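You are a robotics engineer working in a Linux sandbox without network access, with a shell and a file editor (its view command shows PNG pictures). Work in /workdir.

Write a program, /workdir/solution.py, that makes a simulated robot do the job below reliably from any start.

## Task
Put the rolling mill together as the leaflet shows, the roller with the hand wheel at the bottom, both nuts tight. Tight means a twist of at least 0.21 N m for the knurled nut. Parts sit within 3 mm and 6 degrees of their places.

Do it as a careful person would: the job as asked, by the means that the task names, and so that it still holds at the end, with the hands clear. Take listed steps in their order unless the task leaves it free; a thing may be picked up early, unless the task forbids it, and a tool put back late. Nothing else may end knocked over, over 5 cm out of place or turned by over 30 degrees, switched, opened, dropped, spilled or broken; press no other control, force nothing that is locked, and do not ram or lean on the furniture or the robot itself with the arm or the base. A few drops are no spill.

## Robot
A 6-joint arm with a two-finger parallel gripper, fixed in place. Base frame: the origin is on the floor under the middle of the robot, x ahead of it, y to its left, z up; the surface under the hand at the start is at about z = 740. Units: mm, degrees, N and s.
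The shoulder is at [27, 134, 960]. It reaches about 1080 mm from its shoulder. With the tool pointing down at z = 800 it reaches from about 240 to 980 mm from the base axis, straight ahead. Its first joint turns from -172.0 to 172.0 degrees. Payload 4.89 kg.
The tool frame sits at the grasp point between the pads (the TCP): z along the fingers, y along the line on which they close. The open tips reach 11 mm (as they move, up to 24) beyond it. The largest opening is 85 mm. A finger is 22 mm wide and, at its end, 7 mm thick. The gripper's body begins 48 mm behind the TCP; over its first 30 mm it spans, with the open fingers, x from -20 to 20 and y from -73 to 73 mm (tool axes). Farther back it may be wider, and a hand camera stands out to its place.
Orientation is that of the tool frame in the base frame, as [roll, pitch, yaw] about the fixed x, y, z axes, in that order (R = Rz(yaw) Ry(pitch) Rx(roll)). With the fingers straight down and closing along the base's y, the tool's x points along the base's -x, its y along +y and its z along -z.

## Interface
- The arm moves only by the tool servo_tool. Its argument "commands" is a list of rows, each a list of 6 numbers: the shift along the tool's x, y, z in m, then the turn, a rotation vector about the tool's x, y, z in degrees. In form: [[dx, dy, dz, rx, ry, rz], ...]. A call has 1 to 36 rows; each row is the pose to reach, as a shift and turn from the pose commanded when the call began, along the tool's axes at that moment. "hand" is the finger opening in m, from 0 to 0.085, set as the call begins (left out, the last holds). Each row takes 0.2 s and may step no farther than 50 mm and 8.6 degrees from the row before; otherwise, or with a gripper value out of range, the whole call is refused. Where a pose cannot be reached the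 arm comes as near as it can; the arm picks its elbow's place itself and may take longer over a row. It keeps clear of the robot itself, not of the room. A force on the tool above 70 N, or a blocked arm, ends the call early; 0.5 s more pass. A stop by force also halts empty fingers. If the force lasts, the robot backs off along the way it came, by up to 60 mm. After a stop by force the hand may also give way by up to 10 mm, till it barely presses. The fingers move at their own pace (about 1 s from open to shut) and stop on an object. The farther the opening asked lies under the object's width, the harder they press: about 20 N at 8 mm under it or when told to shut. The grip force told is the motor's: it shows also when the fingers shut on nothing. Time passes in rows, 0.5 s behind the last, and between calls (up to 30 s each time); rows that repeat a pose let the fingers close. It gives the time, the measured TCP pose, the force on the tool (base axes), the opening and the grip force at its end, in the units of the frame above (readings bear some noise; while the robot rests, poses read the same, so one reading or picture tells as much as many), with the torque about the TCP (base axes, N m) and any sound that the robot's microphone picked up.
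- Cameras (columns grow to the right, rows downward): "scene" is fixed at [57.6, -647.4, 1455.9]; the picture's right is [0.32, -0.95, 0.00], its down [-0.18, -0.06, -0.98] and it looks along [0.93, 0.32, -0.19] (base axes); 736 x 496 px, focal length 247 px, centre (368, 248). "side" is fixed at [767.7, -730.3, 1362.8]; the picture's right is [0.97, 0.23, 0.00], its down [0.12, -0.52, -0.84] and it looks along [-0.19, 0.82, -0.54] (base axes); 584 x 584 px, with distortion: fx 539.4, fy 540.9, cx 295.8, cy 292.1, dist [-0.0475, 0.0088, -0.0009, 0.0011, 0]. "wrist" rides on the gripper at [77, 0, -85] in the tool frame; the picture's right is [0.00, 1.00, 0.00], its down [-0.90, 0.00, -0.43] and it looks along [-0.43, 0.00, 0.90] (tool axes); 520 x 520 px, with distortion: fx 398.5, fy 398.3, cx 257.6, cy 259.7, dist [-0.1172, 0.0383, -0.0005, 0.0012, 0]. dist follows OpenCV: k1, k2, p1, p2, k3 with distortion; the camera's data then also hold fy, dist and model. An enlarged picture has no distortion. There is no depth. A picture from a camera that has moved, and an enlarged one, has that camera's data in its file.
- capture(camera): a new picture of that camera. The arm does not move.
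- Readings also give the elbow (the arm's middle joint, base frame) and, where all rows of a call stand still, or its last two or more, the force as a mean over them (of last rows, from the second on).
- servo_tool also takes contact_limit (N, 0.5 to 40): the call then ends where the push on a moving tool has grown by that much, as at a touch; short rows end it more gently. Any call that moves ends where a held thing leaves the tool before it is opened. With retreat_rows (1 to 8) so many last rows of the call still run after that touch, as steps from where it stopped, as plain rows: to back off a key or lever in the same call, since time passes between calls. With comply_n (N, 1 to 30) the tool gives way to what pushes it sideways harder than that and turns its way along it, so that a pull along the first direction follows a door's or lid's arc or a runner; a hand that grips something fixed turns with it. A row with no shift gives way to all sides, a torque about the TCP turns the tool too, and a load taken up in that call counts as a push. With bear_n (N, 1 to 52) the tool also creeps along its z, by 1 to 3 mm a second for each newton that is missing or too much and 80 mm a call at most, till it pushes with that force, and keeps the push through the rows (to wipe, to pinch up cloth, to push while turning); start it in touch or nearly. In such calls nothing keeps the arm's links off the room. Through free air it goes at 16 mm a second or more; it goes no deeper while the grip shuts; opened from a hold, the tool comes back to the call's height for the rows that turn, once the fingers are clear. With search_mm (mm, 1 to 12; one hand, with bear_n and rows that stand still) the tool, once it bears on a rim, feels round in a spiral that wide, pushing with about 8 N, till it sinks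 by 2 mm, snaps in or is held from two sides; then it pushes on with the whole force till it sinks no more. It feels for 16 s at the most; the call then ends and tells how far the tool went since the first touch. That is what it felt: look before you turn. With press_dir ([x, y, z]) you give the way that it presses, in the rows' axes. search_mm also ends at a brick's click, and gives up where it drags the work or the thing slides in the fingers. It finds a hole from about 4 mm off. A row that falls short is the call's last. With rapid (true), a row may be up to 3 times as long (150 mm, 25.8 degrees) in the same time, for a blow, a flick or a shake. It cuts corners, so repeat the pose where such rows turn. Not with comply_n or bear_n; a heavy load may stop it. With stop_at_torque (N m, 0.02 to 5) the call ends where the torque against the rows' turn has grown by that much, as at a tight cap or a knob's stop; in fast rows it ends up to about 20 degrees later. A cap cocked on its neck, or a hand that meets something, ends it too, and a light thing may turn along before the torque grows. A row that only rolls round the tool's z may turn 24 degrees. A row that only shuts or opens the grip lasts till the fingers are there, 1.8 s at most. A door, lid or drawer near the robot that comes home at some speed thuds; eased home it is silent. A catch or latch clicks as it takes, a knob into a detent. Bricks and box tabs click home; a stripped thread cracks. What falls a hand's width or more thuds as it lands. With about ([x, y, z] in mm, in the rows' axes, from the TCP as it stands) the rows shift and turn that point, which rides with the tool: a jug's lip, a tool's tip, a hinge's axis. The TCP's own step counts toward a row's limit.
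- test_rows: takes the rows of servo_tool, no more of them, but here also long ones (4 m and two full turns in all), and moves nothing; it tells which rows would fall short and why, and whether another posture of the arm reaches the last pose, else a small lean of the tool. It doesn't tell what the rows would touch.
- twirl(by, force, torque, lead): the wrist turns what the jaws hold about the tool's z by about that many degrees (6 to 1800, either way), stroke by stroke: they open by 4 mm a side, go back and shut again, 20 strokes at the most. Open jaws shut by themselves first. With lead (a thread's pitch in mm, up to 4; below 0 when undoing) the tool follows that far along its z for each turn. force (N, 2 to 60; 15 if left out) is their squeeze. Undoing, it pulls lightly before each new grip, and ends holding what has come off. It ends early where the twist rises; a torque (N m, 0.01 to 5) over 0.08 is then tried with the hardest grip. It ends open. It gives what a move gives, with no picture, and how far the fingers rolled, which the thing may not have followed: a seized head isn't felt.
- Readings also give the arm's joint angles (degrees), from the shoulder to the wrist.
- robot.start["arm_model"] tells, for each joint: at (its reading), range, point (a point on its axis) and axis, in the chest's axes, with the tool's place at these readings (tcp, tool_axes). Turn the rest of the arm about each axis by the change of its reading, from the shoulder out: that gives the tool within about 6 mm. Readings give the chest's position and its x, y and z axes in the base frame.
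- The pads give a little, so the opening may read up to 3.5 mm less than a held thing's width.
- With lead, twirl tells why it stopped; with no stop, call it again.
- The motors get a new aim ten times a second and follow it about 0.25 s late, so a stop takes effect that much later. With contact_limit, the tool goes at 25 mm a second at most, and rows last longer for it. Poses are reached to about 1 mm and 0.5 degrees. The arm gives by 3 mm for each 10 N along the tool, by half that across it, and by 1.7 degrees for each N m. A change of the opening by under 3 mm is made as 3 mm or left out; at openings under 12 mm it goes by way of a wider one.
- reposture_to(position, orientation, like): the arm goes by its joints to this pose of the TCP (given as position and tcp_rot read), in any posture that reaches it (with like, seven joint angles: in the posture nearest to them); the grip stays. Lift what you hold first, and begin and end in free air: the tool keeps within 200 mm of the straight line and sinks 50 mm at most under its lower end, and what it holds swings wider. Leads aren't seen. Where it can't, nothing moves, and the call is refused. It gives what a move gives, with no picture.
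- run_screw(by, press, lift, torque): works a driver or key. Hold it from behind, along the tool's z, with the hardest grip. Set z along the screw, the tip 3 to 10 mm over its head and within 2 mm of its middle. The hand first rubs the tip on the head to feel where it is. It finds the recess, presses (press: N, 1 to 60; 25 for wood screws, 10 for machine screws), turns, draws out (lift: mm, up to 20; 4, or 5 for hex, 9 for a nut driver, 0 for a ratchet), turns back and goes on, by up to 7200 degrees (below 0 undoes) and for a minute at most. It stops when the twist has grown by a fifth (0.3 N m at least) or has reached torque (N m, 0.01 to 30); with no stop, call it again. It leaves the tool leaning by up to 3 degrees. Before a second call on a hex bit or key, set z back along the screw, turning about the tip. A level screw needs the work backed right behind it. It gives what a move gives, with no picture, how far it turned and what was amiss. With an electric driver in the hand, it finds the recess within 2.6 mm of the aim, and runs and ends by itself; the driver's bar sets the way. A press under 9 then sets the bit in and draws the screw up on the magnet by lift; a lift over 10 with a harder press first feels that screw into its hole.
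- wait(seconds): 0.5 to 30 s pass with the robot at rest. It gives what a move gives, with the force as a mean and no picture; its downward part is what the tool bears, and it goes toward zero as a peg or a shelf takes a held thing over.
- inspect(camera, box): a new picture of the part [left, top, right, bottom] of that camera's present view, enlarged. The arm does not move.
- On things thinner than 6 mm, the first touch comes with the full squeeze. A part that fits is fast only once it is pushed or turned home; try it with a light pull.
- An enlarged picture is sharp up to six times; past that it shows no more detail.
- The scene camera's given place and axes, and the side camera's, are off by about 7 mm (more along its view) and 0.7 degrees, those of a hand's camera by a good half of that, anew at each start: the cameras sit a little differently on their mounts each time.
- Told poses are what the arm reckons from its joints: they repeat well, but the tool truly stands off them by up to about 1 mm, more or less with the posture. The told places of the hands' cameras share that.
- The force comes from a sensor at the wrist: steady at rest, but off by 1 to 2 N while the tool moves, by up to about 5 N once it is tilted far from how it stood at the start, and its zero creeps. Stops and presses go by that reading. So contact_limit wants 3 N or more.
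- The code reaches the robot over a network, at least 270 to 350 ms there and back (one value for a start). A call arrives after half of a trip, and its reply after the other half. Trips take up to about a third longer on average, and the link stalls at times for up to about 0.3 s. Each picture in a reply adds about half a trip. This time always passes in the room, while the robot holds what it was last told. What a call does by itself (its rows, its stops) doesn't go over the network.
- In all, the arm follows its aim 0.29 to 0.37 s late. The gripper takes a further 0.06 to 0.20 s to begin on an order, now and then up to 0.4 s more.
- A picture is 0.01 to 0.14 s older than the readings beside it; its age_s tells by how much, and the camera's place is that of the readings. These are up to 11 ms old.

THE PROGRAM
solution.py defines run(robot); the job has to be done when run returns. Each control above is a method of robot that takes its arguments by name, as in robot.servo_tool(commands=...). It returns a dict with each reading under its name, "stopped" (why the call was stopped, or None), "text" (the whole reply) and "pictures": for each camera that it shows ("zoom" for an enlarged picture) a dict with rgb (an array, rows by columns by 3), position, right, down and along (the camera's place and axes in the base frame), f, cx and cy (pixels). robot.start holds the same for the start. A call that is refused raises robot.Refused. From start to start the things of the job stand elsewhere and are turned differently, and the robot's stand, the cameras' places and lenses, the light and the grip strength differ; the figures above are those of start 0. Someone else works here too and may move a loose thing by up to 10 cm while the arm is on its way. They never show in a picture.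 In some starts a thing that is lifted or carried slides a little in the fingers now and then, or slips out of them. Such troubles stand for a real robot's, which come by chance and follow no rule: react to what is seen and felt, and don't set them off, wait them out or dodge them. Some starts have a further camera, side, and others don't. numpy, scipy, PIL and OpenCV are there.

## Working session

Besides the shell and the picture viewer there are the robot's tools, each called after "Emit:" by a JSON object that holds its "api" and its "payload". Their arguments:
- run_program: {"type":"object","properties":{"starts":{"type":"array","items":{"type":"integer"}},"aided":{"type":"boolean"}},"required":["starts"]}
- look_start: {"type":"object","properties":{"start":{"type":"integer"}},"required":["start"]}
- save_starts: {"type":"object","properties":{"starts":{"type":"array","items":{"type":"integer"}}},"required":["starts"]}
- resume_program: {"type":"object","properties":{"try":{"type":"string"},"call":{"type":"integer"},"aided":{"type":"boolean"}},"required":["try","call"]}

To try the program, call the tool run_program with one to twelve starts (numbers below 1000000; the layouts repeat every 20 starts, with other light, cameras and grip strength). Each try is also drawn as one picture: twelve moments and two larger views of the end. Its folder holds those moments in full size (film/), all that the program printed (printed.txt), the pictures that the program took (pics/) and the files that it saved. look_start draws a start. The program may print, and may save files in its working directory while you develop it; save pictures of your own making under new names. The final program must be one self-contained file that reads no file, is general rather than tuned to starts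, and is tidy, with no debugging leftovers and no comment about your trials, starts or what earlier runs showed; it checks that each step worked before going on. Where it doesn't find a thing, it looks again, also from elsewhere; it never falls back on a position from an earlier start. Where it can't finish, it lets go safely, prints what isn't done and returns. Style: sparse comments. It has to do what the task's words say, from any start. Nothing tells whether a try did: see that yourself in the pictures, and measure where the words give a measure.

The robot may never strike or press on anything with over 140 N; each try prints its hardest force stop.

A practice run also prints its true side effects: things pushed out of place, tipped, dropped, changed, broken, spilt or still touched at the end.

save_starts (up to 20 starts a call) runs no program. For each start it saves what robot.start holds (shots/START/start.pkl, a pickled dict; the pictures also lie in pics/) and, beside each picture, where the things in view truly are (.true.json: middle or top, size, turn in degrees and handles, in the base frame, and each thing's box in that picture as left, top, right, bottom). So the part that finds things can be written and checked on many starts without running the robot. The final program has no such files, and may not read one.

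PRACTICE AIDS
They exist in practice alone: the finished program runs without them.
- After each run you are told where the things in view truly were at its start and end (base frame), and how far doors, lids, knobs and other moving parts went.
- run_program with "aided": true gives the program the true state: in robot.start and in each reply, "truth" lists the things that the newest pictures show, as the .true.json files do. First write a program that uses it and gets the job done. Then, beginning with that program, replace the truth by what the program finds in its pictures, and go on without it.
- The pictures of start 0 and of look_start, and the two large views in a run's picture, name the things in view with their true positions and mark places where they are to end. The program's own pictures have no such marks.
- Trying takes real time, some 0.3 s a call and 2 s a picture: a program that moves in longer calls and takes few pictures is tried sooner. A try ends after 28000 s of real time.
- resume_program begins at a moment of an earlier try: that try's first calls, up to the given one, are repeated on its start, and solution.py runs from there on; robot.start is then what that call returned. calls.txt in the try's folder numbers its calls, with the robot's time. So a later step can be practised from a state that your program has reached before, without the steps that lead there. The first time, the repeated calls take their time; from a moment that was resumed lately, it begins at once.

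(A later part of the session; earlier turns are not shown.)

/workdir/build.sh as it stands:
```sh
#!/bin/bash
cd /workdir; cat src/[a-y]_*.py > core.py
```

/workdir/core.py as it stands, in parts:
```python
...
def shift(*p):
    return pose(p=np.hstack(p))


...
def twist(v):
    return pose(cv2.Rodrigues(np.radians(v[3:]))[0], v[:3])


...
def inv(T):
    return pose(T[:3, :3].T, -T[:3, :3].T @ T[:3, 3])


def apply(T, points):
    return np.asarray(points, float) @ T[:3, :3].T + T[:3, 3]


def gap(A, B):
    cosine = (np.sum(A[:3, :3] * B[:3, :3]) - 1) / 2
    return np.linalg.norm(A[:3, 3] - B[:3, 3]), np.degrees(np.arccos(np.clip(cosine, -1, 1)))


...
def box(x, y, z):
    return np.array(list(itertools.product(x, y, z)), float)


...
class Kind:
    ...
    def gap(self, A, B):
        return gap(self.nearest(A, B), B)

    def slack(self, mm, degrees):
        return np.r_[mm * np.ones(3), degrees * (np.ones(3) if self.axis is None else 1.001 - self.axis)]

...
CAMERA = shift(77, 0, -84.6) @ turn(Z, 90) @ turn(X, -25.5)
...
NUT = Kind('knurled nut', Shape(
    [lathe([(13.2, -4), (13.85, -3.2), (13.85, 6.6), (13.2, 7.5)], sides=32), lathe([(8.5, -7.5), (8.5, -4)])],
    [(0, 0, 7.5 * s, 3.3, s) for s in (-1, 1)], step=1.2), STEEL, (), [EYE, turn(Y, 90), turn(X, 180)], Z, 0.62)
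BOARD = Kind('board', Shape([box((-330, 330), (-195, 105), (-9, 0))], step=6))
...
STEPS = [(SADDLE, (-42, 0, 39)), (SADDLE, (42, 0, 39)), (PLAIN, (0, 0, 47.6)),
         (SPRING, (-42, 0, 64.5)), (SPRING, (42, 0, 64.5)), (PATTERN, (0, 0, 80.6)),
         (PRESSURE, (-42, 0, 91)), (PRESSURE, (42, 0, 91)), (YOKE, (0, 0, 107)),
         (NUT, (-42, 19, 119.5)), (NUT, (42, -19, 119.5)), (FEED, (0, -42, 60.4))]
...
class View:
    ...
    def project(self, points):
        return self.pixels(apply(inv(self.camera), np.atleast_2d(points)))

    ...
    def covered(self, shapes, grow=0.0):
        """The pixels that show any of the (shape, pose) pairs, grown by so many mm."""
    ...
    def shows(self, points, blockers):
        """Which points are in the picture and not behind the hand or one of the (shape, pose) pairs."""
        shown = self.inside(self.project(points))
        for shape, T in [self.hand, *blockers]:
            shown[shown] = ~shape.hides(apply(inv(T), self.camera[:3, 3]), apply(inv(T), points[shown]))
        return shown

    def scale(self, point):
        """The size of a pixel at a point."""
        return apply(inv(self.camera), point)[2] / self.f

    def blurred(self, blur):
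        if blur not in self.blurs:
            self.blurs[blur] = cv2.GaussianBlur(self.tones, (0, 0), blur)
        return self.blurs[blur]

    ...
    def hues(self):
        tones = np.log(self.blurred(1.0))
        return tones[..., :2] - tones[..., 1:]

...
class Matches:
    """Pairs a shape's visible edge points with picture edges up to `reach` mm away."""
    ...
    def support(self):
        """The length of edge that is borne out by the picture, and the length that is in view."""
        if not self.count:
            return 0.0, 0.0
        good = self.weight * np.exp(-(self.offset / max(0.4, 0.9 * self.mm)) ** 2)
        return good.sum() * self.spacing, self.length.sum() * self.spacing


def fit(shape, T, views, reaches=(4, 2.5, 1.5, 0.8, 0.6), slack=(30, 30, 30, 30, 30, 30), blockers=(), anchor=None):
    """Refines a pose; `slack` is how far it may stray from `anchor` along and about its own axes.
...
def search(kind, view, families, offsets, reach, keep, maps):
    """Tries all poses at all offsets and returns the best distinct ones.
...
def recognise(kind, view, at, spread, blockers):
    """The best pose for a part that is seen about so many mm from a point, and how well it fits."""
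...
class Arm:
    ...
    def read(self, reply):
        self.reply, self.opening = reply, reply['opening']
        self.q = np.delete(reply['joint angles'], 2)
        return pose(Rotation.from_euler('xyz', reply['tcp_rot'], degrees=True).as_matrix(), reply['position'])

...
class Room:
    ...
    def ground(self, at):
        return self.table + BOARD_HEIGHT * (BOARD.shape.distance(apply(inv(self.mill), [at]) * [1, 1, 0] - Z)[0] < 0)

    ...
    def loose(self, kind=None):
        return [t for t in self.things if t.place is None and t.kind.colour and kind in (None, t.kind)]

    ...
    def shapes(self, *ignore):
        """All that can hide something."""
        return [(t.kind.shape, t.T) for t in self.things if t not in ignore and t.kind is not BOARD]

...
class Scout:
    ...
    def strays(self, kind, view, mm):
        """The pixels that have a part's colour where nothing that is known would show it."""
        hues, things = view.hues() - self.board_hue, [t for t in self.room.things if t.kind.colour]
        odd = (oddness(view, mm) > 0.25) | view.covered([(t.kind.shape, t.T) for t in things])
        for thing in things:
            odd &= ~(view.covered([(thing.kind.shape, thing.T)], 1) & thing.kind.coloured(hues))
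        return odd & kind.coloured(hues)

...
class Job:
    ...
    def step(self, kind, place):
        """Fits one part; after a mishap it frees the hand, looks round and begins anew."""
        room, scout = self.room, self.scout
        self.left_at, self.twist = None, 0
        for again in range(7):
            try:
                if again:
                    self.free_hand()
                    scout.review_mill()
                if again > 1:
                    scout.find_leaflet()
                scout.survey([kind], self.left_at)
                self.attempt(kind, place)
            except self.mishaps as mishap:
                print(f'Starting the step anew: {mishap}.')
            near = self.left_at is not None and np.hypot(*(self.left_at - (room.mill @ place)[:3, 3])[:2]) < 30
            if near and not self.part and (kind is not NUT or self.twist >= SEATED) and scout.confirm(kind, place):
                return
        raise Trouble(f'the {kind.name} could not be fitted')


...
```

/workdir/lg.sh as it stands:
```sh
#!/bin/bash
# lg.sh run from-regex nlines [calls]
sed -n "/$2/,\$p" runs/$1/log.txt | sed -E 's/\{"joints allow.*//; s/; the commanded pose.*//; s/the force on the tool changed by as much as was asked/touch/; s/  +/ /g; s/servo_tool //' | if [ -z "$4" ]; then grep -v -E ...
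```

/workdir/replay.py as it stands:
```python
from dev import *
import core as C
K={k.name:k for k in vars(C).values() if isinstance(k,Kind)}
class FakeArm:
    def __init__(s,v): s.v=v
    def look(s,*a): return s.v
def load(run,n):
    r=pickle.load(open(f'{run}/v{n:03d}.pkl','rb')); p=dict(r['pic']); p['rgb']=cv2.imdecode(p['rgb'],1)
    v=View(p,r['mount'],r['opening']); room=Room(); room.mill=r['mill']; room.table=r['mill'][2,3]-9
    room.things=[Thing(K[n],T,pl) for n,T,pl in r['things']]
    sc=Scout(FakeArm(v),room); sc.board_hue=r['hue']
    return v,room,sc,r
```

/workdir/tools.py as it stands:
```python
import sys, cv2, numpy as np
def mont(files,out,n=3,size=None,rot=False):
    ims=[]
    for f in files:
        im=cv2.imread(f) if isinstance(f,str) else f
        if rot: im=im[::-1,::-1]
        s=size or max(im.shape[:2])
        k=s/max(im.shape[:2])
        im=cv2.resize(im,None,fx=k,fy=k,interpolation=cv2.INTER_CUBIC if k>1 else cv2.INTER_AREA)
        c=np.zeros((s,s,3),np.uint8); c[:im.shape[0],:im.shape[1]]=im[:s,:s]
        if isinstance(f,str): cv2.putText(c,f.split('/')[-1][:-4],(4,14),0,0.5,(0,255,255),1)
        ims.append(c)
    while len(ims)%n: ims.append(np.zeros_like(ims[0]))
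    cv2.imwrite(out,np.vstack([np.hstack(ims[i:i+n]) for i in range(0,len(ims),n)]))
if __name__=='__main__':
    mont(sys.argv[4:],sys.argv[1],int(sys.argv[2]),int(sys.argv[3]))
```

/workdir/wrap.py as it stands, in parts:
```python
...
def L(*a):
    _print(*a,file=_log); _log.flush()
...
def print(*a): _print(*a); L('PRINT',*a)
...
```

View /workdir/tmp/a.png

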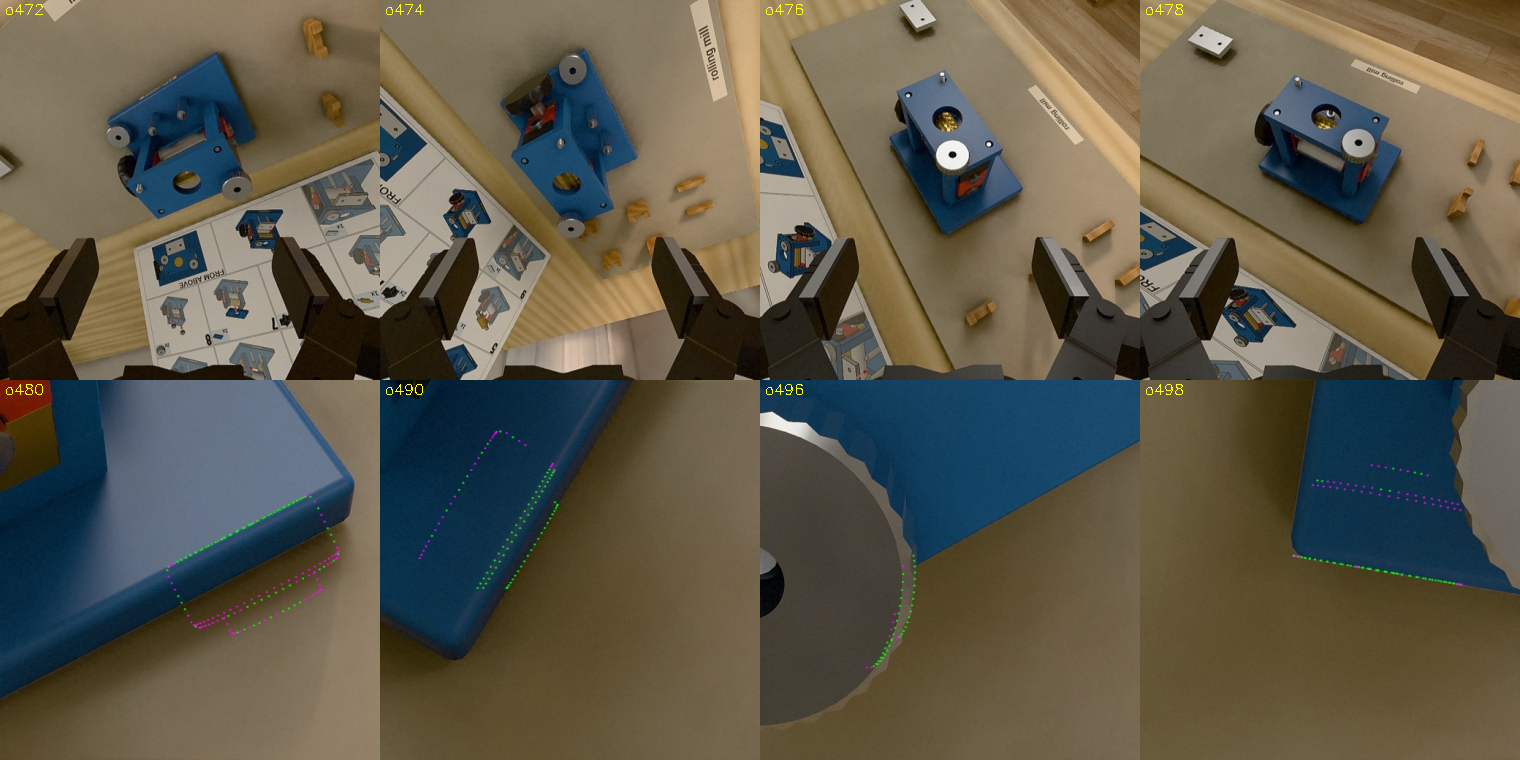

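```bash
cd /workdir && export OMP_NUM_THREADS=1 OPENBLAS_NUM_THREADS=1 && ./build.sh && cat > t20.py <<'E'
from replay import *
run='runs/018_start187'; ims=[]
for n in (472,474,476,478):
    v,room,sc,r=load(run,n); kind=NUT; centre=apply(room.mill,50*Z)
    if n==472:
        points = apply(room.mill, box(range(-132, 133, 6), range(-120, 103, 6), range(6, 140, 6)))
        space = np.minimum(room.space(points), points[:, 2] - room.mill[2, 3]); points = points[(space > 3) & (space < 20)]; votes=np.zeros(len(points))
        print(apply(inv(room.mill),[441,-587,772]), r['hue'])
        k=np.linalg.norm(points-[441,-587,772],axis=1).argmin()
    mm, shown = v.scale(centre), v.shows(points, room.shapes())
    s=sc.strays(kind,v,mm); st=cv2.GaussianBlur(s*1.0,(0,0),kind.shape.radius/4/mm)
    u,w=v.project(points[shown]).astype(int).T; votes[shown]+=st[w,u]-0.3
    uu,ww=v.project(points[k])[0].astype(int)
    print(n,shown[k],st[ww,uu],(v.hues()-r['hue'])[ww-6,uu-6],votes[k],votes.max(),apply(inv(room.mill),points[votes.argmax()]))
    im=v.rgb[:,:,::-1].copy(); im[s]=im[s]*0.4+np.array([0,0,150]); cv2.imwrite(f'tmp/s{n}.jpg',im)
E
python3 t20.py; python3 tools.py tmp/a.png 4 400 tmp/s472.jpg tmp/s474.jpg tmp/s476.jpg tmp/s478.jpg
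```

```text
[ 67.19 -47.1   25.92] [0.12 0.25]
472 True 0.8828910047999791 [-0.07 -0.18] 0.5828910047999791 0.6999007321174913 [ 36.  36. 126.]
474 True 0.9585564876980652 [-0.07 -0.19] 1.2414474924980443 1.3103815384944324 [ 66. -42.  24.]
476 False 0.7921557959790547 [-0.28 -0.43] 1.2414474924980443 1.8041375822608097 [-84. -24.  30.]
478 False 0.010896846634595204 [-0.29 -0.45] 1.2414474924980443 2.246749685765707 [-84. -24.  30.]
```

View /workdir/tmp/a.png

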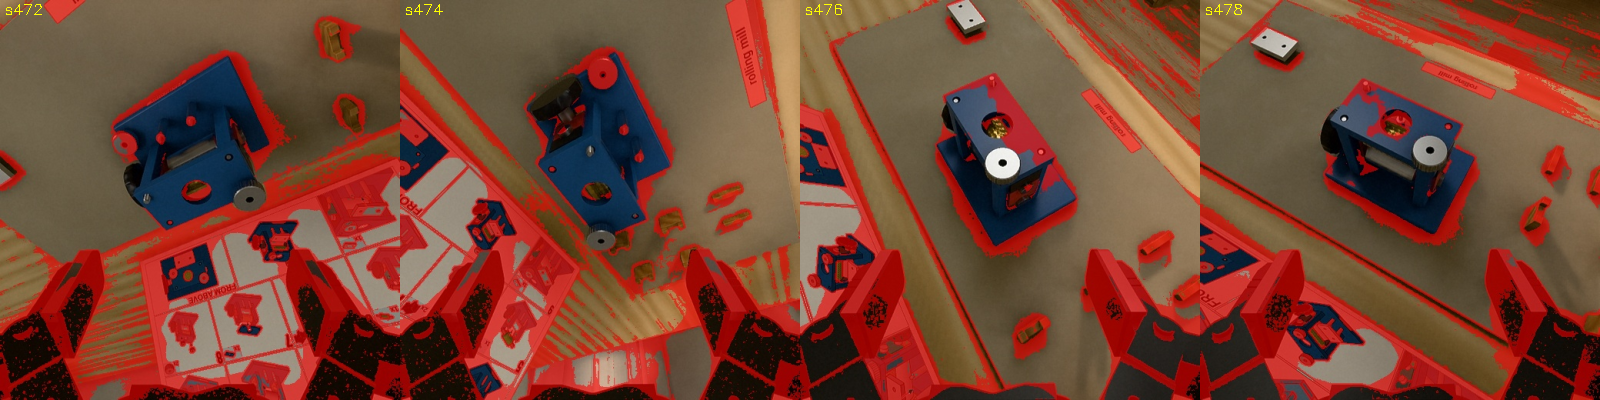

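```bash
cd /workdir && cat runs/01[236]_*/printed.txt | grep -i anew | sed 's/Starting the step anew: //' | sort | uniq -c | sort -rn; ls -d runs/01[236]_* | wc -l; ./lg.sh 018_start222 'INJECT pressure' 62 | grep -v -E 'find_leaflet|leads_on|identify'
```

```text
      8 no knurled nut was found that the hand has room to take.
      7 no yoke was found that the hand has room to take.
      7 no pressure block was found that the hand has room to take.
      5 the spring block slipped out of the fingers.
      5 the pressure block slipped out of the fingers.
      5 the knurled nut slipped out of the fingers.
      3 the bronze saddle slipped out of the fingers.
      2 the fingers did not get hold of the pressure block.
      1 the yoke slipped out of the fingers.
      1 the spring block is no longer where it was.
      1 the knurled nut is no longer where it was.
      1 the fingers did not get hold of the spring block.
      1 the fingers did not get hold of the knurled nut.
      1 the fingers did not get hold of the bronze saddle.
36
INJECT pressure block [-15.69 -15.15 163.27 0.09 0.18 -16.17]
PRINT Starting the step anew: the pressure block slipped out of the fingers.
survey: 
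 pressure block [256.81 120.63 6.39] tilt 15 
 pressure block [ 7.42 -123.61 14.24] tilt 94
refresh: True [ 6.71 -123.98 11.16 67.8 -70.29 67.97] v177 pressure block=0.94
approach: pressure block rest [ 0. 90. 0.] w=32 open=48 cost=0 lean=0
take: [ 0. -0. 18.29 -127.28 -0. -127.28]
 [182] 20 {} t=402 p=[641.1, -227.1, 898.9] F=[-0.1, -0.6, 0.1] op=18.0 g=0.1 STOP stopped in row 14: the held thing left the tool
set_down: TROUBLE the pressure block slipped out of the fingers v177 pressure block=0.94
PRINT Starting the step anew: the pressure block slipped out of the fingers.
survey: 
 pressure block [256.94 120.87 6.81] tilt 15 
 pressure block [133.64 -79.73 11.2 ] tilt 177
refresh: True [134.57 -79.3 11.36 140.38 112.52 0.17] v192 pressure block=0.94
approach: pressure block rest [ 0. 90. 0.] w=32 open=48 cost=24 lean=30
take: [ 0. 0. 24.29 -46.59 -0. -173.87]
sight_part: True [ -1.97 0.04 24.73 -41.64 0.19 -174.98] v198 pressure block=0.94
 [200] 11 {'contact_limit': 4} t=440 p=[637.2, -257.9, 771.8] F=[-1.6, -1.2, 0.8] op=32.0 g=38.0 STOP stopped in row 10: touch
set_down: [ 170. 10. 10.4 -110.53 29.54 110.26]
refresh: True [ 170.52 10.7 11.53 -110.26 29.9 110. ] v204 pressure block=0.97
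approach: pressure block rest [0. 0. 0.] w=32 open=48 cost=24 lean=30
take: [ 0. 0. 24.29 -0. 120. 0. ]
 [208] 9 {'contact_limit': 20} t=458 p=[654.2, -229.0, 807.5] F=[0.1, 0.0, 0.5] op=18.0 g=0.0 STOP stopped in row 6: the held thing left the tool
PRINT Starting the step anew: the pressure block slipped out of the fingers.
survey: 
 pressure block [256.73 119.58 4.65] tilt 15 
 pressure block [173.56 8.75 14.15] tilt 96
refresh: True [173.24 7.77 10.26 -23.89 -87.86 -23.49] v218 pressure block=0.92
approach: pressure block rest [ 0. 90. 0.] w=20 open=36 cost=0 lean=0
take: [ 0. 0. 19.05 -69.28 -69.28 -69.28]
sight_part: True [ -0.13 -0.04 19.67 -69.46 -69.7 -69.25] v224 pressure block=0.87
 [226] 11 {'contact_limit': 4} t=494 p=[648.4, -239.3, 778.5] F=[0.0, -0.3, 0.7] op=20.0 g=37.4 STOP stopped in row 11: touch
set_down: [ 170. 9.99 10.4 -110.63 29.86 110.36]
refresh: True [ 169.95 9.39 10.06 -110.76 29.68 110.49] v230 pressure block=0.98
approach: pressure block rest [0. 0. 0.] w=32 open=48 cost=24 lean=30
take: [ 0. 0. 24.29 0. 120. 0. ]
sight_part: True [ -0.44 0.05 24.2 -0. 120.46 -0.3 ] v236 pressure block=0.98
 [238] 11 {'contact_limit': 4} t=524 p=[638.4, -256.9, 771.4] F=[-1.4, -0.9, 0.6] op=32.0 g=37.6 STOP stopped in row 11: touch
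set_down: [170. 9.99 10. -0.26 -0.14 -30. ]
refresh: True [169.66 10.25 9.54 -0.26 -0.14 -29.86] v242 pressure block=0.96
approach: pressure block direct w=20.8 open=36.8 cost=0 lean=0
take: [ 0. 0. 25.52 127.28 -127.28 -0. ]
 [247] 15 {} t=545 p=[654.2, -185.2, 888.5] F=[0.0, -0.3, -0.4] op=6.0 g=0.0 STOP stopped in row 5: the held thing left the tool
PRINT Starting the step anew: the pressure block slipped out of the fingers.
survey: 
 pressure block [256.91 120.62 6.43] tilt 15 
 pressure block [176.95 1.73 10.85] tilt 90
refresh: True [178.05 1.57 11.44 21.83 87.91 -21.84] v257 pressure block=0.97
approach: pressure block rest [0. 0. 0.] w=32 open=48 cost=12 lean=45
take: [ 0. 0. 21.29 166.3 0. -68.88]
```

```bash
cd /workdir && for s in 207 222; do echo == $s; grep -E '^(INJECT|lower:|approach:|set_down|sits: True|rescue)' runs/018_start$s/log.txt | sed -E 's/  +/ /g; s/rivals.*//; s/w=.*lean/lean/' | cut -c1-75 | grep -v -E 'spring|roller|yoke|feed' | head -70; done; tail -5 runs/018_start207/calls.txt | cut -c1-200
```

```text
== 207
approach: bronze saddle direct lean=0
INJECT bronze saddle [-32.97 -26.7 158.83 0.05 -0.01 -3.98]
approach: bronze saddle rest [ 0. 90. 0.] lean=0
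set_down: [ -30. -150. 10.4 -83.61 58.56 83.77]
approach: bronze saddle rest [0. 0. 0.] lean=30
set_down: [ -30. -149.99 9. 0.11 0.08 -50.04]
approach: bronze saddle direct lean=0
lower: end 12.5 got 12.5
sits: True bronze saddle [-0.14 0.18 0.35 0.02 -0.58 0.7 ] 0.88 
approach: bronze saddle direct lean=0
lower: end 13.0 got 13.0
sits: True bronze saddle [ 0.16 -0.1 -0.6 0.41 0.45 -0.07] 0.94 
lower: end -1.5 got -1.5
set_down: [ -30. -150. 10.4 97.74 45.55 -97.42]
set_down: [ -30.01 -150.01 16.5 0.2 -0.03 -50.04]
lower: end -1.5 got -1.5
set_down: [ -29.99 -150.01 16.5 0.16 0.09 9.98]
lower: end -1.5 got -1.5
lower: end -1.5 got -1.5
approach: pressure block direct lean=0
INJECT pressure block [ 95.48 -38.9 144.78 0.01 -0.1 11.37]
rescue: [ 95.29 -38.05 9.31 0.08 0.28 -167.07] (38, 16, array([ -7., 4., 18
approach: pressure block rest [ 0. -0. 102.99] lean=12
set_down: [ -30. -149.99 10. 0.08 0.28 -167.07]
approach: pressure block direct lean=0
lower: end 6.0 got 6.0
sits: True pressure block [-0.01 0.19 0.15 -0.15 0.11 -0.18] 0.93 
rescue: [ 247.23 179.47 0.59 -0.01 0.06 -138.98] (23, 44, array([ 7., 17., 
approach: pressure block rest [ -0. -0. 131.] lean=38
set_down: [ -30. -150. 10. -0. 0.05 -118.98]
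approach: pressure block direct lean=0
INJECT pressure block [ 24.51 -38.76 153.46 0.01 0.06 9.59]
approach: pressure block rest [ 0. 90. 0.] lean=41
set_down: [ -30. -149.99 10.4 -38.88 83.61 39.11]
approach: pressure block rest [0. 0. 0.] lean=30
set_down: [ -30. -149.99 10. 0.19 0.1 -90.04]
approach: pressure block direct lean=0
lower: end 6.0 got 6.0
sits: True pressure block [-0.17 0.18 -0.19 0.08 -0.24 -0.34] 0.95 
lower: end -1.5 got -1.5
approach: knurled nut direct lean=0
INJECT knurled nut [-42. 19. 137.5 0. -0. 0. ]
approach: knurled nut direct lean=0
sits: True knurled nut [-0.1 0.05 0.27 -0.55 0.42 -0. ] 0.78 
approach: knurled nut direct lean=0
INJECT knurled nut [ 32.69 -33.36 174.04 0.01 -0. 0.12]
approach: knurled nut rest [ 0. 90. 0.] lean=30
set_down: [ -50. -150. 13.78 -110.54 29.42 110.27]
approach: knurled nut rest [0. 0. 0.] lean=30
set_down: [ -49.99 -150. 7.5 0.1 -0.14 -29.94]
approach: knurled nut direct lean=0
lower: end -1.5 got 6.7
sits: True knurled nut [-0.03 0.07 0.36 -0.21 0.42 -0. ] 0.75 
lower: end -1.5 got -1.5
== 222
approach: bronze saddle direct lean=0
lower: end 12.5 got 12.5
sits: True bronze saddle [-0.24 0.26 0.03 0.04 -0.45 -0.57] 0.89 
approach: bronze saddle direct lean=27
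INJECT bronze saddle [ 42. -0. 139. -0. 0. -0.]
sits: True bronze saddle [-0.09 -0.17 0.06 0.7 0.07 0.67] 0.95 
lower: end -1.5 got -1.5
set_down: [169.99 10.02 16.5 -0.17 -0.2 -29.97]
lower: end -1.5 got -1.5
lower: end -1.5 got -1.5
lower: end -1.5 got -1.5
approach: pressure block direct lean=1
INJECT pressure block [-15.69 -15.15 163.27 0.09 0.18 -16.17]
approach: pressure block rest [ 0. 90. 0.] lean=0
set_down: TROUBLE the pressure block slipped out of the fingers v177 pressu
approach: pressure block rest [ 0. 90. 0.] lean=30
set_down: [ 170. 10. 10.4 -110.53 29.54 110.26]
approach: pressure block rest [0. 0. 0.] lean=30
approach: pressure block rest [ 0. 90. 0.] lean=0
set_down: [ 170. 9.99 10.4 -110.63 29.86 110.36]
approach: pressure block rest [0. 0. 0.] lean=30
set_down: [170. 9.99 10. -0.26 -0.14 -30. ]
approach: pressure block direct lean=0
approach: pressure block rest [0. 0. 0.] lean=45
set_down: [170.01 10. 10. 0.08 -0.15 -90.01]
approach: pressure block direct lean=0
lower: end 5.5 got 5.5
sits: True pressure block [0.24 0.18 0.04 0.11 0.52 0.21] 0.93 
approach: pressure block rest [0. 0. 0.] lean=7
set_down: TROUBLE the pressure block slipped out of the fingers v286 pressu
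approach: pressure block direct lean=0
INJECT pressure block [ 85.27 20.85 149.13 0.01 0.01 7.65]
approach: pressure block rest [ 0. 90. 0.] lean=0
set_down: [170. 10. 10.4 54.39 77.43 -54.28]
approach: pressure block rest [0. 0. 0.] lean=30
set_down: [170.01 10. 10. -0.02 -0.17 -10.03]
approach: pressure block direct lean=0
lower: end 5.0 got 5.0
sits: True pressure block [-0.11 0.13 0.07 -0.02 -0.58 -0.03] 0.89 
lower: end -1.5 got -1.5
approach: knurled nut rest [ 0. 90. 0.] lean=0
set_down: [170. 10. 13.78 69.23 69.31 -69.23]
approach: knurled nut rest [0. 0. 0.] lean=30
set_down: [170. 10. 7.5 -0. -0. -9.93]
approach: knurled nut direct lean=0
INJECT knurled nut [-35.51 20.05 174.81 -0. -0. -0.78]
approach: knurled nut rest [ 0. 90. 0.] lean=45
set_down: [ 170. 10. 13.78 110.41 29.48 -110.32]
approach: knurled nut rest [0. 0. 0.] lean=30
set_down: [170.01 9.99 7.5 -0.07 -0.08 -10. ]
approach: knurled nut direct lean=0
approach: knurled nut direct lean=0
lower: end -1.5 got 7.3
sits: True knurled nut [-0.02 -0.03 0.84 -0.07 0.54 0. ] 0.70 
approach: knurled nut direct lean=0
approach: knurled nut direct lean=0
lower: end -1.5 got 6.9
sits: True knurled nut [ 0.14 -0.13 0.68 0.04 0.09 0. ] 0.80 
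lower: end -1.5 got -1.5
608 1675.7 s servo_tool
609 1678.2 s servo_tool
610 1680.2 s servo_tool
611 1680.5 s inspect
612 1683.4 s servo_tool
```

```bash
cd /workdir && for s in 207 221 222 223 228; do echo == $s; grep -E '^INJECT|heard' runs/018_start$s/log.txt | sed -E "s/  +/ /g; s/ t=.*'heard'/ heard/; s/servo_tool //" | cut -c1-60 | tr '\n' '|'; echo; done; echo; grep -l thud runs/01[236]_*/log.txt | wc -l;  grep -B1 -h thud runs/01[236]_*/log.txt | grep thud | sed -E "s/  +/ /g; s/ t=.*op=/ op=/; s/servo_tool //" | cut -c1-120 | head -20
```

```text
== 207
INJECT bronze saddle [-32.97 -26.7 158.83 0.05 -0.01 -3.98]|INJECT spring block [ 0.32 37.7 157.26 0.04 -0. 2.79]| [186] 1 {'hand': 0.0408} heard: 'thud'}|INJECT spring block [ 30.72 -18.38 180. 0.01 -0. -0.07]| [244] 1 {'hand': 0.0408} heard: 'thud'}|INJECT pressure block [ 95.48 -38.9 144.78 0.01 -0.1 11.37]| [311] 1 {'hand': 0.0408} heard: 'thud'}|INJECT pressure block [ 24.51 -38.76 153.46 0.01 0.06 9.59]|INJECT knurled nut [-42. 19. 137.5 0. -0. 0. ]|INJECT knurled nut [ 32.69 -33.36 174.04 0.01 -0. 0.12]| [519] 1 {'hand': 0.0477} heard: 'thud'}|
== 221
INJECT knurled nut [ 90. -32.59 155.52 0.04 -0.03 2.04]|
== 222
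INJECT bronze saddle [ 42. -0. 139. -0. 0. -0.]|INJECT spring block [-35.44 -1.23 183.54 0. -0.01 0.38]|INJECT pressure block [-15.69 -15.15 163.27 0.09 0.18 -16.17| [182] 20 {} heard: 'thud', 'stopped in row 14': 'the held t|INJECT pressure block [ 85.27 20.85 149.13 0.01 0.01 7.65]| [305] 1 {'hand': 0.0408} heard: 'thud'}|INJECT knurled nut [-35.51 20.05 174.81 -0. -0. -0.78]|
== 223
INJECT bronze saddle [ 57. -2.59 174.02 0.01 0.01 0.22]| [54] 1 {'hand': 0.0408} heard: 'thud'}|INJECT spring block [-16.28 -2.43 177.84 0. -0.01 -8.96]| [149] 1 {'hand': 0.0408} heard: 'thud'}|INJECT spring block [ 48.05 -3.21 180.26 -0. 0.01 0.26]|INJECT knurled nut [ -6.52 -13.25 155.67 0.01 -0.01 -5.8 ]|INJECT knurled nut [115.44 -52.7 140.71 0.03 -0.1 -4.81]| [473] 1 {'hand': 0.0477} heard: 'thud'}|
== 228
INJECT bronze saddle [-42. 0. 139. -0. 0. 0.]| [57] 1 {'hand': 0.0408} heard: 'thud'}|INJECT bronze saddle [ 32.11 -41.55 148.77 -0.05 -0.01 -31.9|INJECT spring block [ 70.54 -49.56 155.55 -0.06 0.02 8.47]| [187] 1 {'hand': 0.0408} heard: 'thud'}|INJECT pressure block [-42. 0. 140. 0. 0. -0.]|INJECT knurled nut [ 54.54 -23.47 168.53 -0.01 0.02 1.14]|INJECT feed table [ 63.04 -72.81 109.56 -0.12 -0.06 -0.05]|

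3
 [200] 10 {} op=7.3 g=0.0 STOP stopped in row 7: the held thing left the tool; the commanded pose is now the measured on
 [265] 11 {} op=13.7 g=0.0 STOP stopped in row 9: the held thing left the tool; the commanded pose is now the measured o
 [143] 17 {} op=6.1 g=0.1 STOP stopped in row 7: the held thing left the tool; the commanded pose is now the measured on
```

```bash
cd /workdir && ./lg.sh 018_start220 'INJECT pressure' 30 | grep -v -E 'find_leaflet|leads_on'; ls runs/018_start220/o1[4-9]* | sed 's#runs/018_start220/##g' | tr '\n' ' '
```

```text
INJECT pressure block [ 27.82 0.14 142.04 0.04 -0.02 -55.12]
PRINT Starting the step anew: the pressure block slipped out of the fingers.
identify: True [ -0. -30. 48.] v249 pressure block=0.91
search_mill: pressure block False
survey: 
 pressure block [127.69 131.73 1.52] tilt 90 
 pressure block [ -1.34 -25.34 33. ] tilt 90
refresh: True [ 127.75 131.92 2.13 -103.71 38.36 103.59] v251 pressure block=0.97
approach: pressure block rest [ 0. 90. 0.] w=20 open=36 cost=0 lean=0
take: [ 0. 0. 19.05 -69.28 -69.28 -69.28]
sight_part: True [ -0.1 -0.06 19.03 -69.19 -69.45 -69.45] v257 pressure block=0.89
 [259] 11 {'contact_limit': 4} t=570 p=[562.9, -87.1, 778.8] F=[-0.4, 0.1, 1.1] op=20.2 g=34.6 STOP stopped in row 11: touch
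set_down: [ 90. -150. 10.4 -107.36 33.74 107.23]
refresh: True [ 90.5 -150.31 10.92 -107.4 33.68 107.28] v263 pressure block=0.98
approach: pressure block rest [0. 0. 0.] w=32 open=48 cost=24 lean=30
take: [ 0. -0. 24.29 0. 120. 0. ]
sight_part: True [ 0.36 -0.11 24.31 0.31 119.87 -0.15] v269 pressure block=0.98
 [271] 11 {'contact_limit': 4} t=600 p=[566.2, -107.9, 770.9] F=[-0.8, 1.9, 3.6] op=32.0 g=34.9 STOP stopped in row 11: touch
set_down: [ 90. -150. 10. 0.04 -0.06 -34.96]
refresh: True [ 90.18 -150.42 10.57 0.04 -0.06 -34.98] v275 pressure block=0.97
approach: pressure block direct w=20.8 open=36.8 cost=0 lean=0
take: [ 0. 0. 25.52 127.28 -127.28 -0. ]
sight_part: True [ 0.08 0.03 24.89 -127.07 127.37 -0.25] v281 pressure block=0.95
sight_part: True [ 0.3 -0.01 24.65 -127.09 127.43 0.02] v283 pressure block=0.91
sight_part: True [ 0.25 -0. 24.64 -127.07 127.39 0.12] v285 pressure block=0.90
aim: [-42. -0. 115. 0. -0. -0.]
lower: end 6.5 got 6.5
sits: True pressure block [-0.03 0.04 0.66 -0.01 0.12 -0.42] 0.91 rivals 1:0.91 8:0.47 13:0.36 17:0.41 20:0.25 23:0.26 1:0.65 v290 mill frame=0.91 pressure block=0.91 rea
o141.jpg o143.jpg o153.jpg o155.jpg o157.jpg o159.jpg o161.jpg o163.jpg o165.jpg o166.jpg o168.jpg o174.jpg o180.jpg o186.jpg o192.jpg o198.jpg 
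```

```bash
cd /workdir && export OMP_NUM_THREADS=1 OPENBLAS_NUM_THREADS=1 && cat > t21.py <<'E'
from replay import *
import re,glob,os
cases=[]
for f in sorted(glob.glob('runs/01[2-8]_*/log.txt')):
    run=os.path.dirname(f); L=open(f).read().split('\n')
    if not glob.glob(run+'/v*.pkl'): continue
    for i,l in enumerate(L):
        m=re.match(r'search_mill: (.*) (True|False)',l)
        if not m: continue
        j=i-1; ids=[]
        while j>0 and (L[j].startswith('  [') or L[j].startswith('identify')):
            if L[j].startswith('identify'): ids.append(L[j])
            j-=1
        calls=[int(re.match(r'\s*\[(\d+)',x)[1]) for x in L[j:i] if x.startswith('  [')]
        if not calls: continue
        views=[]
        for n in range(calls[0],calls[-1]+3):
            p=f'{run}/v{n:03d}.pkl'
            if os.path.exists(p):
                r=pickle.load(open(p,'rb'))
                if not r['args'] and abs(np.linalg.norm(np.array(r['pic']['position'])-apply(r['mill'],50*Z))-300)<8: views.append(n)
        at=None
        if m[2]=='False':
            cand=[np.array(re.search(r'\[(.*?)\]',x)[1].split(),float) for x in L[i+1:i+5] if x.startswith('    '+m[1])]
            a=np.array(re.search(r'\[(.*?)\]',ids[0])[1].split(),float)
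            if cand: at=min(cand,key=lambda c:np.linalg.norm(c-a))
        cases.append((run,m[1],views,at)); print(run[5:],m[1],views,at,len(ids))
pickle.dump(cases,open('tmp/mill_cases.pkl','wb'))
E
python3 t21.py
```

```text
013_start147 pressure block [195, 197, 199, 201] [-139.86  -98.8     2.38] 2
013_start147 pressure block [215, 217, 220, 222] [-0.44 38.19 -1.58] 8
013_start147 pressure block [252, 254, 256, 258] None 13
013_start147 pressure block [327, 329, 331, 333] None 13
013_start147 pressure block [393, 395, 398, 400] None 13
013_start147 pressure block [462, 464, 466, 468] None 13
017_start200 yoke [189, 191, 193, 195] [-123.47  -72.61   19.95] 1
017_start200 yoke [206, 208, 210, 212] None 1
017_start200 yoke [243, 245, 247, 249] None 0
017_start200 yoke [267, 269, 271, 273] None 0
017_start200 yoke [305, 307, 309, 311] None 0
017_start200 yoke [344, 346, 348, 350] None 1
017_start204 pattern roller [181, 183, 185, 187] None 2
017_start204 pattern roller [218, 220, 222, 224] None 1
017_start204 pattern roller [255, 257, 259, 261] None 1
017_start204 pattern roller [298, 300, 302, 304] None 0
017_start204 pattern roller [339, 341, 343, 345] None 0
017_start209 plain roller [77, 79, 81, 83] None 12
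017_start209 plain roller [140, 142, 144, 146] None 12
017_start209 plain roller [197, 199, 201, 203] None 12
017_start209 plain roller [257, 259, 261, 263] None 13
017_start209 plain roller [317, 319, 321, 323] None 12
017_start209 plain roller [379, 381, 383, 385] None 13
018_start187 spring block [180, 182, 184, 186] [ 14.04 -29.2   66.99] 2
018_start187 pressure block [278, 281, 283, 285] [-41.06  -1.21 105.07] 1
018_start187 knurled nut [472, 474, 476, 478] [-78.44  37.78  12.71] 9
018_start187 knurled nut [508, 510, 512, 514] None 12
018_start207 bronze saddle [63, 65, 67, 69] None 14
018_start207 pressure block [383, 385, 387, 389] [ 24.41 -31.27  51.22] 3
018_start207 knurled nut [469, 471, 473, 475] [-42.54  19.57 126.52] 5
018_start220 pressure block [241, 243, 245, 247] [ -1.34 -25.34  33.  ] 1
018_start220 pressure block [299, 301, 303, 305] [-146.74 -106.66    8.14] 2
018_start220 pressure block [323, 325, 327, 329] None 15
018_start220 pressure block [403, 405, 407, 409] [-145.55  -99.97    6.42] 4
018_start220 pressure block [427, 429, 431, 433] None 13
018_start220 pressure block [506, 508, 510, 512] None 15
018_start220 pressure block [574, 576, 578, 580] None 15
018_start222 knurled nut [416, 418, 420, 422] [-24.43  23.45 121.69] 1
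018_start222 knurled nut [464, 466, 468, 470] None 12
018_start223 spring block [169, 171, 173, 175] [  4.23 -33.1   60.71] 3
018_start223 spring block [255, 257, 259, 261] [ 47.67   2.83 110.25] 3
018_start223 knurled nut [409, 411, 413, 415] [ -6.95 -14.61 122.42] 2
018_start228 bronze saddle [92, 94, 96, 98] [ 38.09 -58.38  26.65] 2
018_start228 spring block [197, 199, 201, 203] [ 70.2  -48.62  33.58] 2
018_start233 bronze saddle [52, 54, 56, 58] [15.39 -0.32 27.29] 2
```

```bash
cd /workdir && export OMP_NUM_THREADS=1 OPENBLAS_NUM_THREADS=1 && cat > t22.py <<'E'
from replay import *
import sys
cases=[c for c in pickle.load(open('tmp/mill_cases.pkl','rb')) if K[c[1]].small and '018' in c[0]]
good=[]
for run,k,vs,at in cases:
    if '187' in run and k=='knurled nut': at=np.array([67,-47,24.])
    if at is None or at[0]<-130: continue
    good.append((run,k,vs,at))
def variant(sc,kind,v,mm,mode):
    s=sc.strays(kind,v,mm)
    if mode==0: return s
    hues=v.hues()-sc.board_hue; light=np.log(v.blurred(1.0)).mean(2)
    bare=v.covered([(BOARD.shape,sc.room.mill)])&~v.covered([v.hand,*sc.room.shapes()])
    d=light-np.median(light[bare])
    like=np.abs(hues).max(2)<(0.12,0.12,0.16,0.2)[mode]
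    return s&~(like&(d<0.15)&(d>(0,-0.7,-1.0,-0.9)[mode]))
for run,k,vs,at in good:
    kind=K[k]; out=[]; L=[load(run,n) for n in vs]; room=L[0][1]
    P=box(range(-132, 133, 6), range(-120, 103, 6), range(6, 140, 6)); points=apply(room.mill,P)
    space=np.minimum(room.space(points),points[:,2]-room.mill[2,3]); keep=(space>3)&(space<20); points,P=points[keep],P[keep]
    sh=[v.shows(points,room.shapes()) for v,*_ in L]
    for mode in range(4):
        votes=np.zeros(len(points)); cnt=np.zeros(len(points))
        for (v,room,sc,r),shown in zip(L,sh):
            mm=v.scale(apply(room.mill,50*Z)); s=variant(sc,kind,v,mm,mode)
            st=cv2.GaussianBlur(s*1.0,(0,0),kind.shape.radius/4/mm); u,w=v.project(points[shown]).astype(int).T; votes[shown]+=st[w,u]-0.3; cnt[shown]+=1
            if mode==2 and v is L[2][0]:
                im=v.rgb[:,:,::-1].copy(); im[s]=im[s]*0.4+np.array([0,0,150]); cv2.imwrite(f'tmp/s{run[-3:]}_{vs[0]}.jpg',im)
        for vv in (votes.copy(),votes/(cnt+1)):
            for rank in range(1,13):
                p=P[vv.argmax()]
                if np.linalg.norm(p-at)<22: break
                vv[np.linalg.norm(P-p,axis=1)<25]=-9
            out.append(f'{rank:2d}({vv.max():.1f})')
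    print(run[-3:],k[:8],vs[0],*out)
E
python3 t22.py
```

```text
187 spring b 180  1(2.4)  1(0.5)  1(2.4)  1(0.5)  1(2.4)  1(0.5)  1(2.4)  1(0.5)
187 pressure 278  1(1.9)  1(0.4)  1(1.8)  1(0.4)  1(1.7)  1(0.3)  1(1.8)  1(0.4)
187 knurled  472 10(1.3)  6(0.4)  6(1.3)  4(0.4)  5(1.3)  3(0.4) 12(0.5) 12(0.1)
187 knurled  508  7(1.3)  1(0.4)  1(1.3)  1(0.4)  1(1.3)  1(0.4) 12(0.6) 12(0.1)
207 pressure 383  1(2.1)  1(0.5)  1(2.0)  1(0.5)  1(1.9)  1(0.5)  1(1.9)  1(0.5)
207 knurled  469  2(1.9)  6(0.4)  5(1.3)  9(0.3) 12(0.7) 12(0.2) 12(0.5) 12(0.1)
220 pressure 241  1(1.4)  1(0.4)  1(1.3)  1(0.3)  1(1.2)  1(0.3)  1(1.2)  1(0.3)
222 knurled  416  1(2.5)  1(0.5)  1(2.1)  1(0.4)  2(1.2)  5(0.2)  3(0.9)  6(0.2)
223 spring b 169  1(2.6)  1(0.5)  1(2.6)  1(0.5)  1(2.6)  1(0.5)  1(2.6)  1(0.5)
223 spring b 255  1(2.8)  1(0.6)  1(2.8)  1(0.6)  1(2.8)  1(0.6)  1(2.8)  1(0.6)
223 knurled  409  1(2.3)  1(0.5)  1(2.0)  4(0.4)  2(1.4)  8(0.3)  3(1.3)  9(0.3)
228 bronze s 92  1(1.8)  1(0.4)  1(1.8)  1(0.4)  1(1.8)  1(0.4)  1(1.8)  1(0.4)
228 spring b 197  1(1.9)  1(0.5)  1(1.9)  1(0.5)  1(1.9)  1(0.5)  1(1.9)  1(0.5)
233 bronze s 52  1(1.8)  1(0.4)  1(1.8)  1(0.4)  1(1.8)  1(0.4)  1(1.8)  1(0.4)
```

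```bash
cd /workdir && export OMP_NUM_THREADS=1 OPENBLAS_NUM_THREADS=1 && cat > t23.py <<'E'
from replay import *
import sys,time
cases=[c for c in pickle.load(open('tmp/mill_cases.pkl','rb')) if K[c[1]].small and '018' in c[0]]
good=[]
for run,k,vs,at in cases:
    if '187' in run and k=='knurled nut': at=np.array([67,-47,24.])
    if at is None or at[0]<-130: continue
    good.append((run,k,vs,at))
for run,k,vs,at in good:
    if k[0] not in sys.argv[1]: continue
    kind=K[k]; out=[]; L=[load(run,n) for n in vs]; room=L[0][1]; views=[l[0] for l in L]; t0=time.time()
    P=box(range(-132, 133, 6), range(-120, 103, 6), range(6, 140, 6)); points=apply(room.mill,P)
    space=np.minimum(room.space(points),points[:,2]-room.mill[2,3]); keep=(space>3)&(space<20); points,P=points[keep],P[keep]
    votes=np.zeros((len(views),len(points)))
    for i,(v,room,sc,r) in enumerate(L):
        shown=v.shows(points,room.shapes()); mm=v.scale(apply(room.mill,50*Z)); s=sc.strays(kind,v,mm)
        st=cv2.GaussianBlur(s*1.0,(0,0),kind.shape.radius/4/mm); u,w=v.project(points[shown]).astype(int).T; votes[i,shown]=st[w,u]-0.3
    tot=votes.sum(0)
    for rank in range(12):
        j=tot.argmax(); p=points[j]; 
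        if tot[j]<0.2: break
        best=(0,0,0)
        for i in np.argsort(-votes[:,j])[:2]:
            T,s=recognise(kind,views[i],p,12,room.shapes())
            T,s2=fit(kind.shape,T,views,(3,2,1.5,1),kind.slack(8,8),room.shapes())
            g=sum(Matches(v,kind.shape,T,0.8,room.shapes()).support()[0] for v in views)
            best=max(best,(s2,g,room.space(T[None,:3,3])[0],np.linalg.norm(apply(inv(room.mill),T[:3,3])-at)))
        out.append(f"{'*' if best[3]<8 else ''}{best[0]:.2f}/{best[1]:.0f}")
        tot[np.linalg.norm(points-p,axis=1)<25]=-9
    print(run[-3:],k[:8],vs[0],*out,f'{time.time()-t0:.0f}s',flush=True)
E
python3 t23.py k > tmp/o1.txt 2>&1 & python3 t23.py pb > tmp/o2.txt 2>&1; wait; cat tmp/o1.txt tmp/o2.txt
```

```text
187 knurled  472 0.19/110 0.37/115 0.28/100 0.28/90 0.35/124 0.30/91 0.31/108 0.32/68 0.51/70 *0.69/182 0.26/90 0.37/93 18s
187 knurled  508 0.26/81 0.26/41 0.32/97 0.32/92 0.44/58 0.28/141 *0.67/178 0.37/77 0.42/117 0.47/67 0.49/77 0.39/100 16s
207 knurled  469 0.24/102 *0.66/328 0.39/109 0.26/150 0.31/114 0.31/53 0.36/66 *0.66/326 0.22/64 0.25/135 0.28/107 0.27/121 17s
222 knurled  416 *0.56/241 0.27/140 0.21/80 0.17/89 0.23/96 0.21/71 *0.57/265 0.19/107 0.33/96 0.45/74 0.24/120 0.25/143 17s
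223 knurled  409 *0.70/342 0.35/113 0.23/115 0.32/58 0.35/57 0.35/57 0.19/93 0.32/103 0.25/85 0.17/90 0.34/95 0.37/94 18s
187 pressure 278 *0.51/357 *0.54/394 0.19/92 0.15/79 0.20/96 *0.52/370 0.44/84 0.20/104 0.18/131 0.21/128 0.28/95 0.25/156 35s
207 pressure 383 *0.74/368 0.21/125 0.23/151 *0.46/147 0.31/120 0.47/114 0.44/145 0.42/111 0.32/124 0.22/156 0.42/126 0.37/151 35s
220 pressure 241 0.42/137 0.20/131 0.16/86 0.23/118 0.17/91 0.25/117 0.28/86 0.48/140 0.15/87 0.24/174 0.39/139 0.27/126 36s
228 bronze s 92 *0.73/505 *0.72/504 0.30/175 0.22/153 0.28/207 0.26/91 20s
233 bronze s 52 *0.64/437 0.22/134 0.17/119 0.15/99 14s
```

```bash
cd /workdir && export OMP_NUM_THREADS=1 OPENBLAS_NUM_THREADS=1 && cat > t24.py <<'E'
from replay import *
import re,glob,os,collections
S=collections.defaultdict(list)
for f in sorted(glob.glob('runs/01[68]_*/log.txt')):
    run=os.path.dirname(f); mill=None
    for l in open(f):
        m=re.match(r'refresh: True \[(.*?)\] v(\d+) (.*?)=',l)
        if m:
            v,room,sc,r=load(run,int(m[2])); k=K[m[3]]; T=room.mill@twist(np.array(m[1].split(),float))
            th=min(room.loose(k),key=lambda t:gap(t.T,T)[0]); g,s=Matches(v,k.shape,T,0.8,room.shapes(th)).support()
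            low=apply(T,k.shape.corners); c=low[low[:,2].argmin()]
            S['refresh',k.name].append((round(s),run[-3:],int(m[2]))); S['sink',k.name].append((round(c[2]-room.ground(c),1),run[-3:],int(m[2])))
        m=re.match(r'sight_part: True \[(.*?)\] v(\d+) (.*?)=',l)
        if m:
            v,room,sc,r=load(run,int(m[2])); k=K[m[3]]; T=v.told@inv(CAMERA)@twist(np.array(m[1].split(),float))
            S['sight',k.name].append((round(Matches(v,k.shape,T,0.8,room.shapes()).support()[1]),run[-3:],int(m[2])))
        m=re.match(r'sits: True (.*?) \[.* v(\d+)',l)
        if m:
            v,room,sc,r=load(run,int(m[2])); k=K[m[1]]; pl=min((shift(p) for kk,p in STEPS if kk is k),key=lambda p:np.linalg.norm(apply(room.mill,p[:3,3])-r['args'][0]))
            S['sits',k.name].append((round(Matches(v,k.shape,room.mill@pl,0.8,room.shapes()).support()[1]),run[-3:],int(m[2])))
for k in sorted(S): v=sorted(S[k]); print(*k,len(v),'med',v[len(v)//2][0],[a if k[0]=='sink' else a[0] for a in v[:(12 if k[1][0]=='k' else 3) if k[0]=='sink' else 4]])
E
python3 t24.py
```

```text
refresh bronze saddle 75 med 185 [118, 127, 157, 157]
refresh feed table 22 med 230 [226, 226, 227, 228]
refresh knurled nut 74 med 131 [107, 107, 110, 111]
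refresh pattern roller 20 med 274 [269, 272, 272, 273]
refresh plain roller 22 med 424 [392, 419, 420, 421]
refresh pressure block 87 med 159 [129, 131, 132, 143]
refresh spring block 74 med 199 [187, 195, 197, 197]
refresh yoke 22 med 433 [407, 430, 430, 432]
sight bronze saddle 128 med 142 [95, 120, 120, 120]
sight feed table 50 med 188 [186, 186, 186, 186]
sight knurled nut 115 med 103 [90, 92, 93, 93]
sight pattern roller 43 med 235 [226, 227, 227, 227]
sight plain roller 70 med 202 [194, 194, 195, 196]
sight pressure block 135 med 117 [94, 108, 108, 108]
sight spring block 129 med 161 [120, 131, 148, 154]
sight yoke 56 med 372 [367, 367, 368, 368]
sink bronze saddle 75 med 0.4 [(np.float64(-0.8), '172', 58), (np.float64(-0.6), '228', 39), (np.float64(-0.5), '166', 67)]
sink feed table 22 med 9.9 [(np.float64(-1.1), '228', 401), (np.float64(-0.1), '228', 413), (np.float64(9.5), '161', 291)]
sink knurled nut 74 med 0.4 [(np.float64(-22.2), '187', 586), (np.float64(-21.1), '187', 588), (np.float64(-18.4), '233', 378), (np.float64(-17.2), '187', 590), (np.float64(-15.0), '187', 605), (np.float64(-14.5), '187', 603), (np.float64(-13.1), '187', 582), (np.float64(-11.0), '233', 380), (np.float64(-10.4), '187', 584), (np.float64(-9.0), '233', 356), (np.float64(-9.0), '233', 376), (np.float64(-7.9), '187', 580)]
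sink pattern roller 20 med 15.1 [(np.float64(14.5), '162', 117), (np.float64(14.6), '222', 146), (np.float64(14.7), '228', 224)]
sink plain roller 22 med 4.6 [(np.float64(-0.1), '187', 117), (np.float64(-0.1), '187', 119), (np.float64(4.0), '158', 75)]
sink pressure block 87 med 0.1 [(np.float64(-1.0), '167', 185), (np.float64(-0.9), '222', 161), (np.float64(-0.8), '158', 145)]
sink spring block 74 med 0.4 [(np.float64(-2.5), '187', 204), (np.float64(-0.7), '156', 95), (np.float64(-0.6), '207', 263)]
sink yoke 22 med 10.0 [(np.float64(9.7), '158', 196), (np.float64(9.7), '223', 329), (np.float64(9.8), '160', 200)]
sits bronze saddle 40 med 137 [49, 52, 55, 56]
sits feed table 17 med 230 [228, 229, 229, 229]
sits knurled nut 36 med 131 [131, 131, 131, 131]
sits pattern roller 20 med 286 [278, 279, 281, 282]
sits plain roller 20 med 309 [305, 305, 307, 307]
sits pressure block 39 med 107 [107, 107, 107, 107]
sits spring block 40 med 120 [118, 119, 119, 119]
sits yoke 19 med 423 [420, 421, 421, 421]
```

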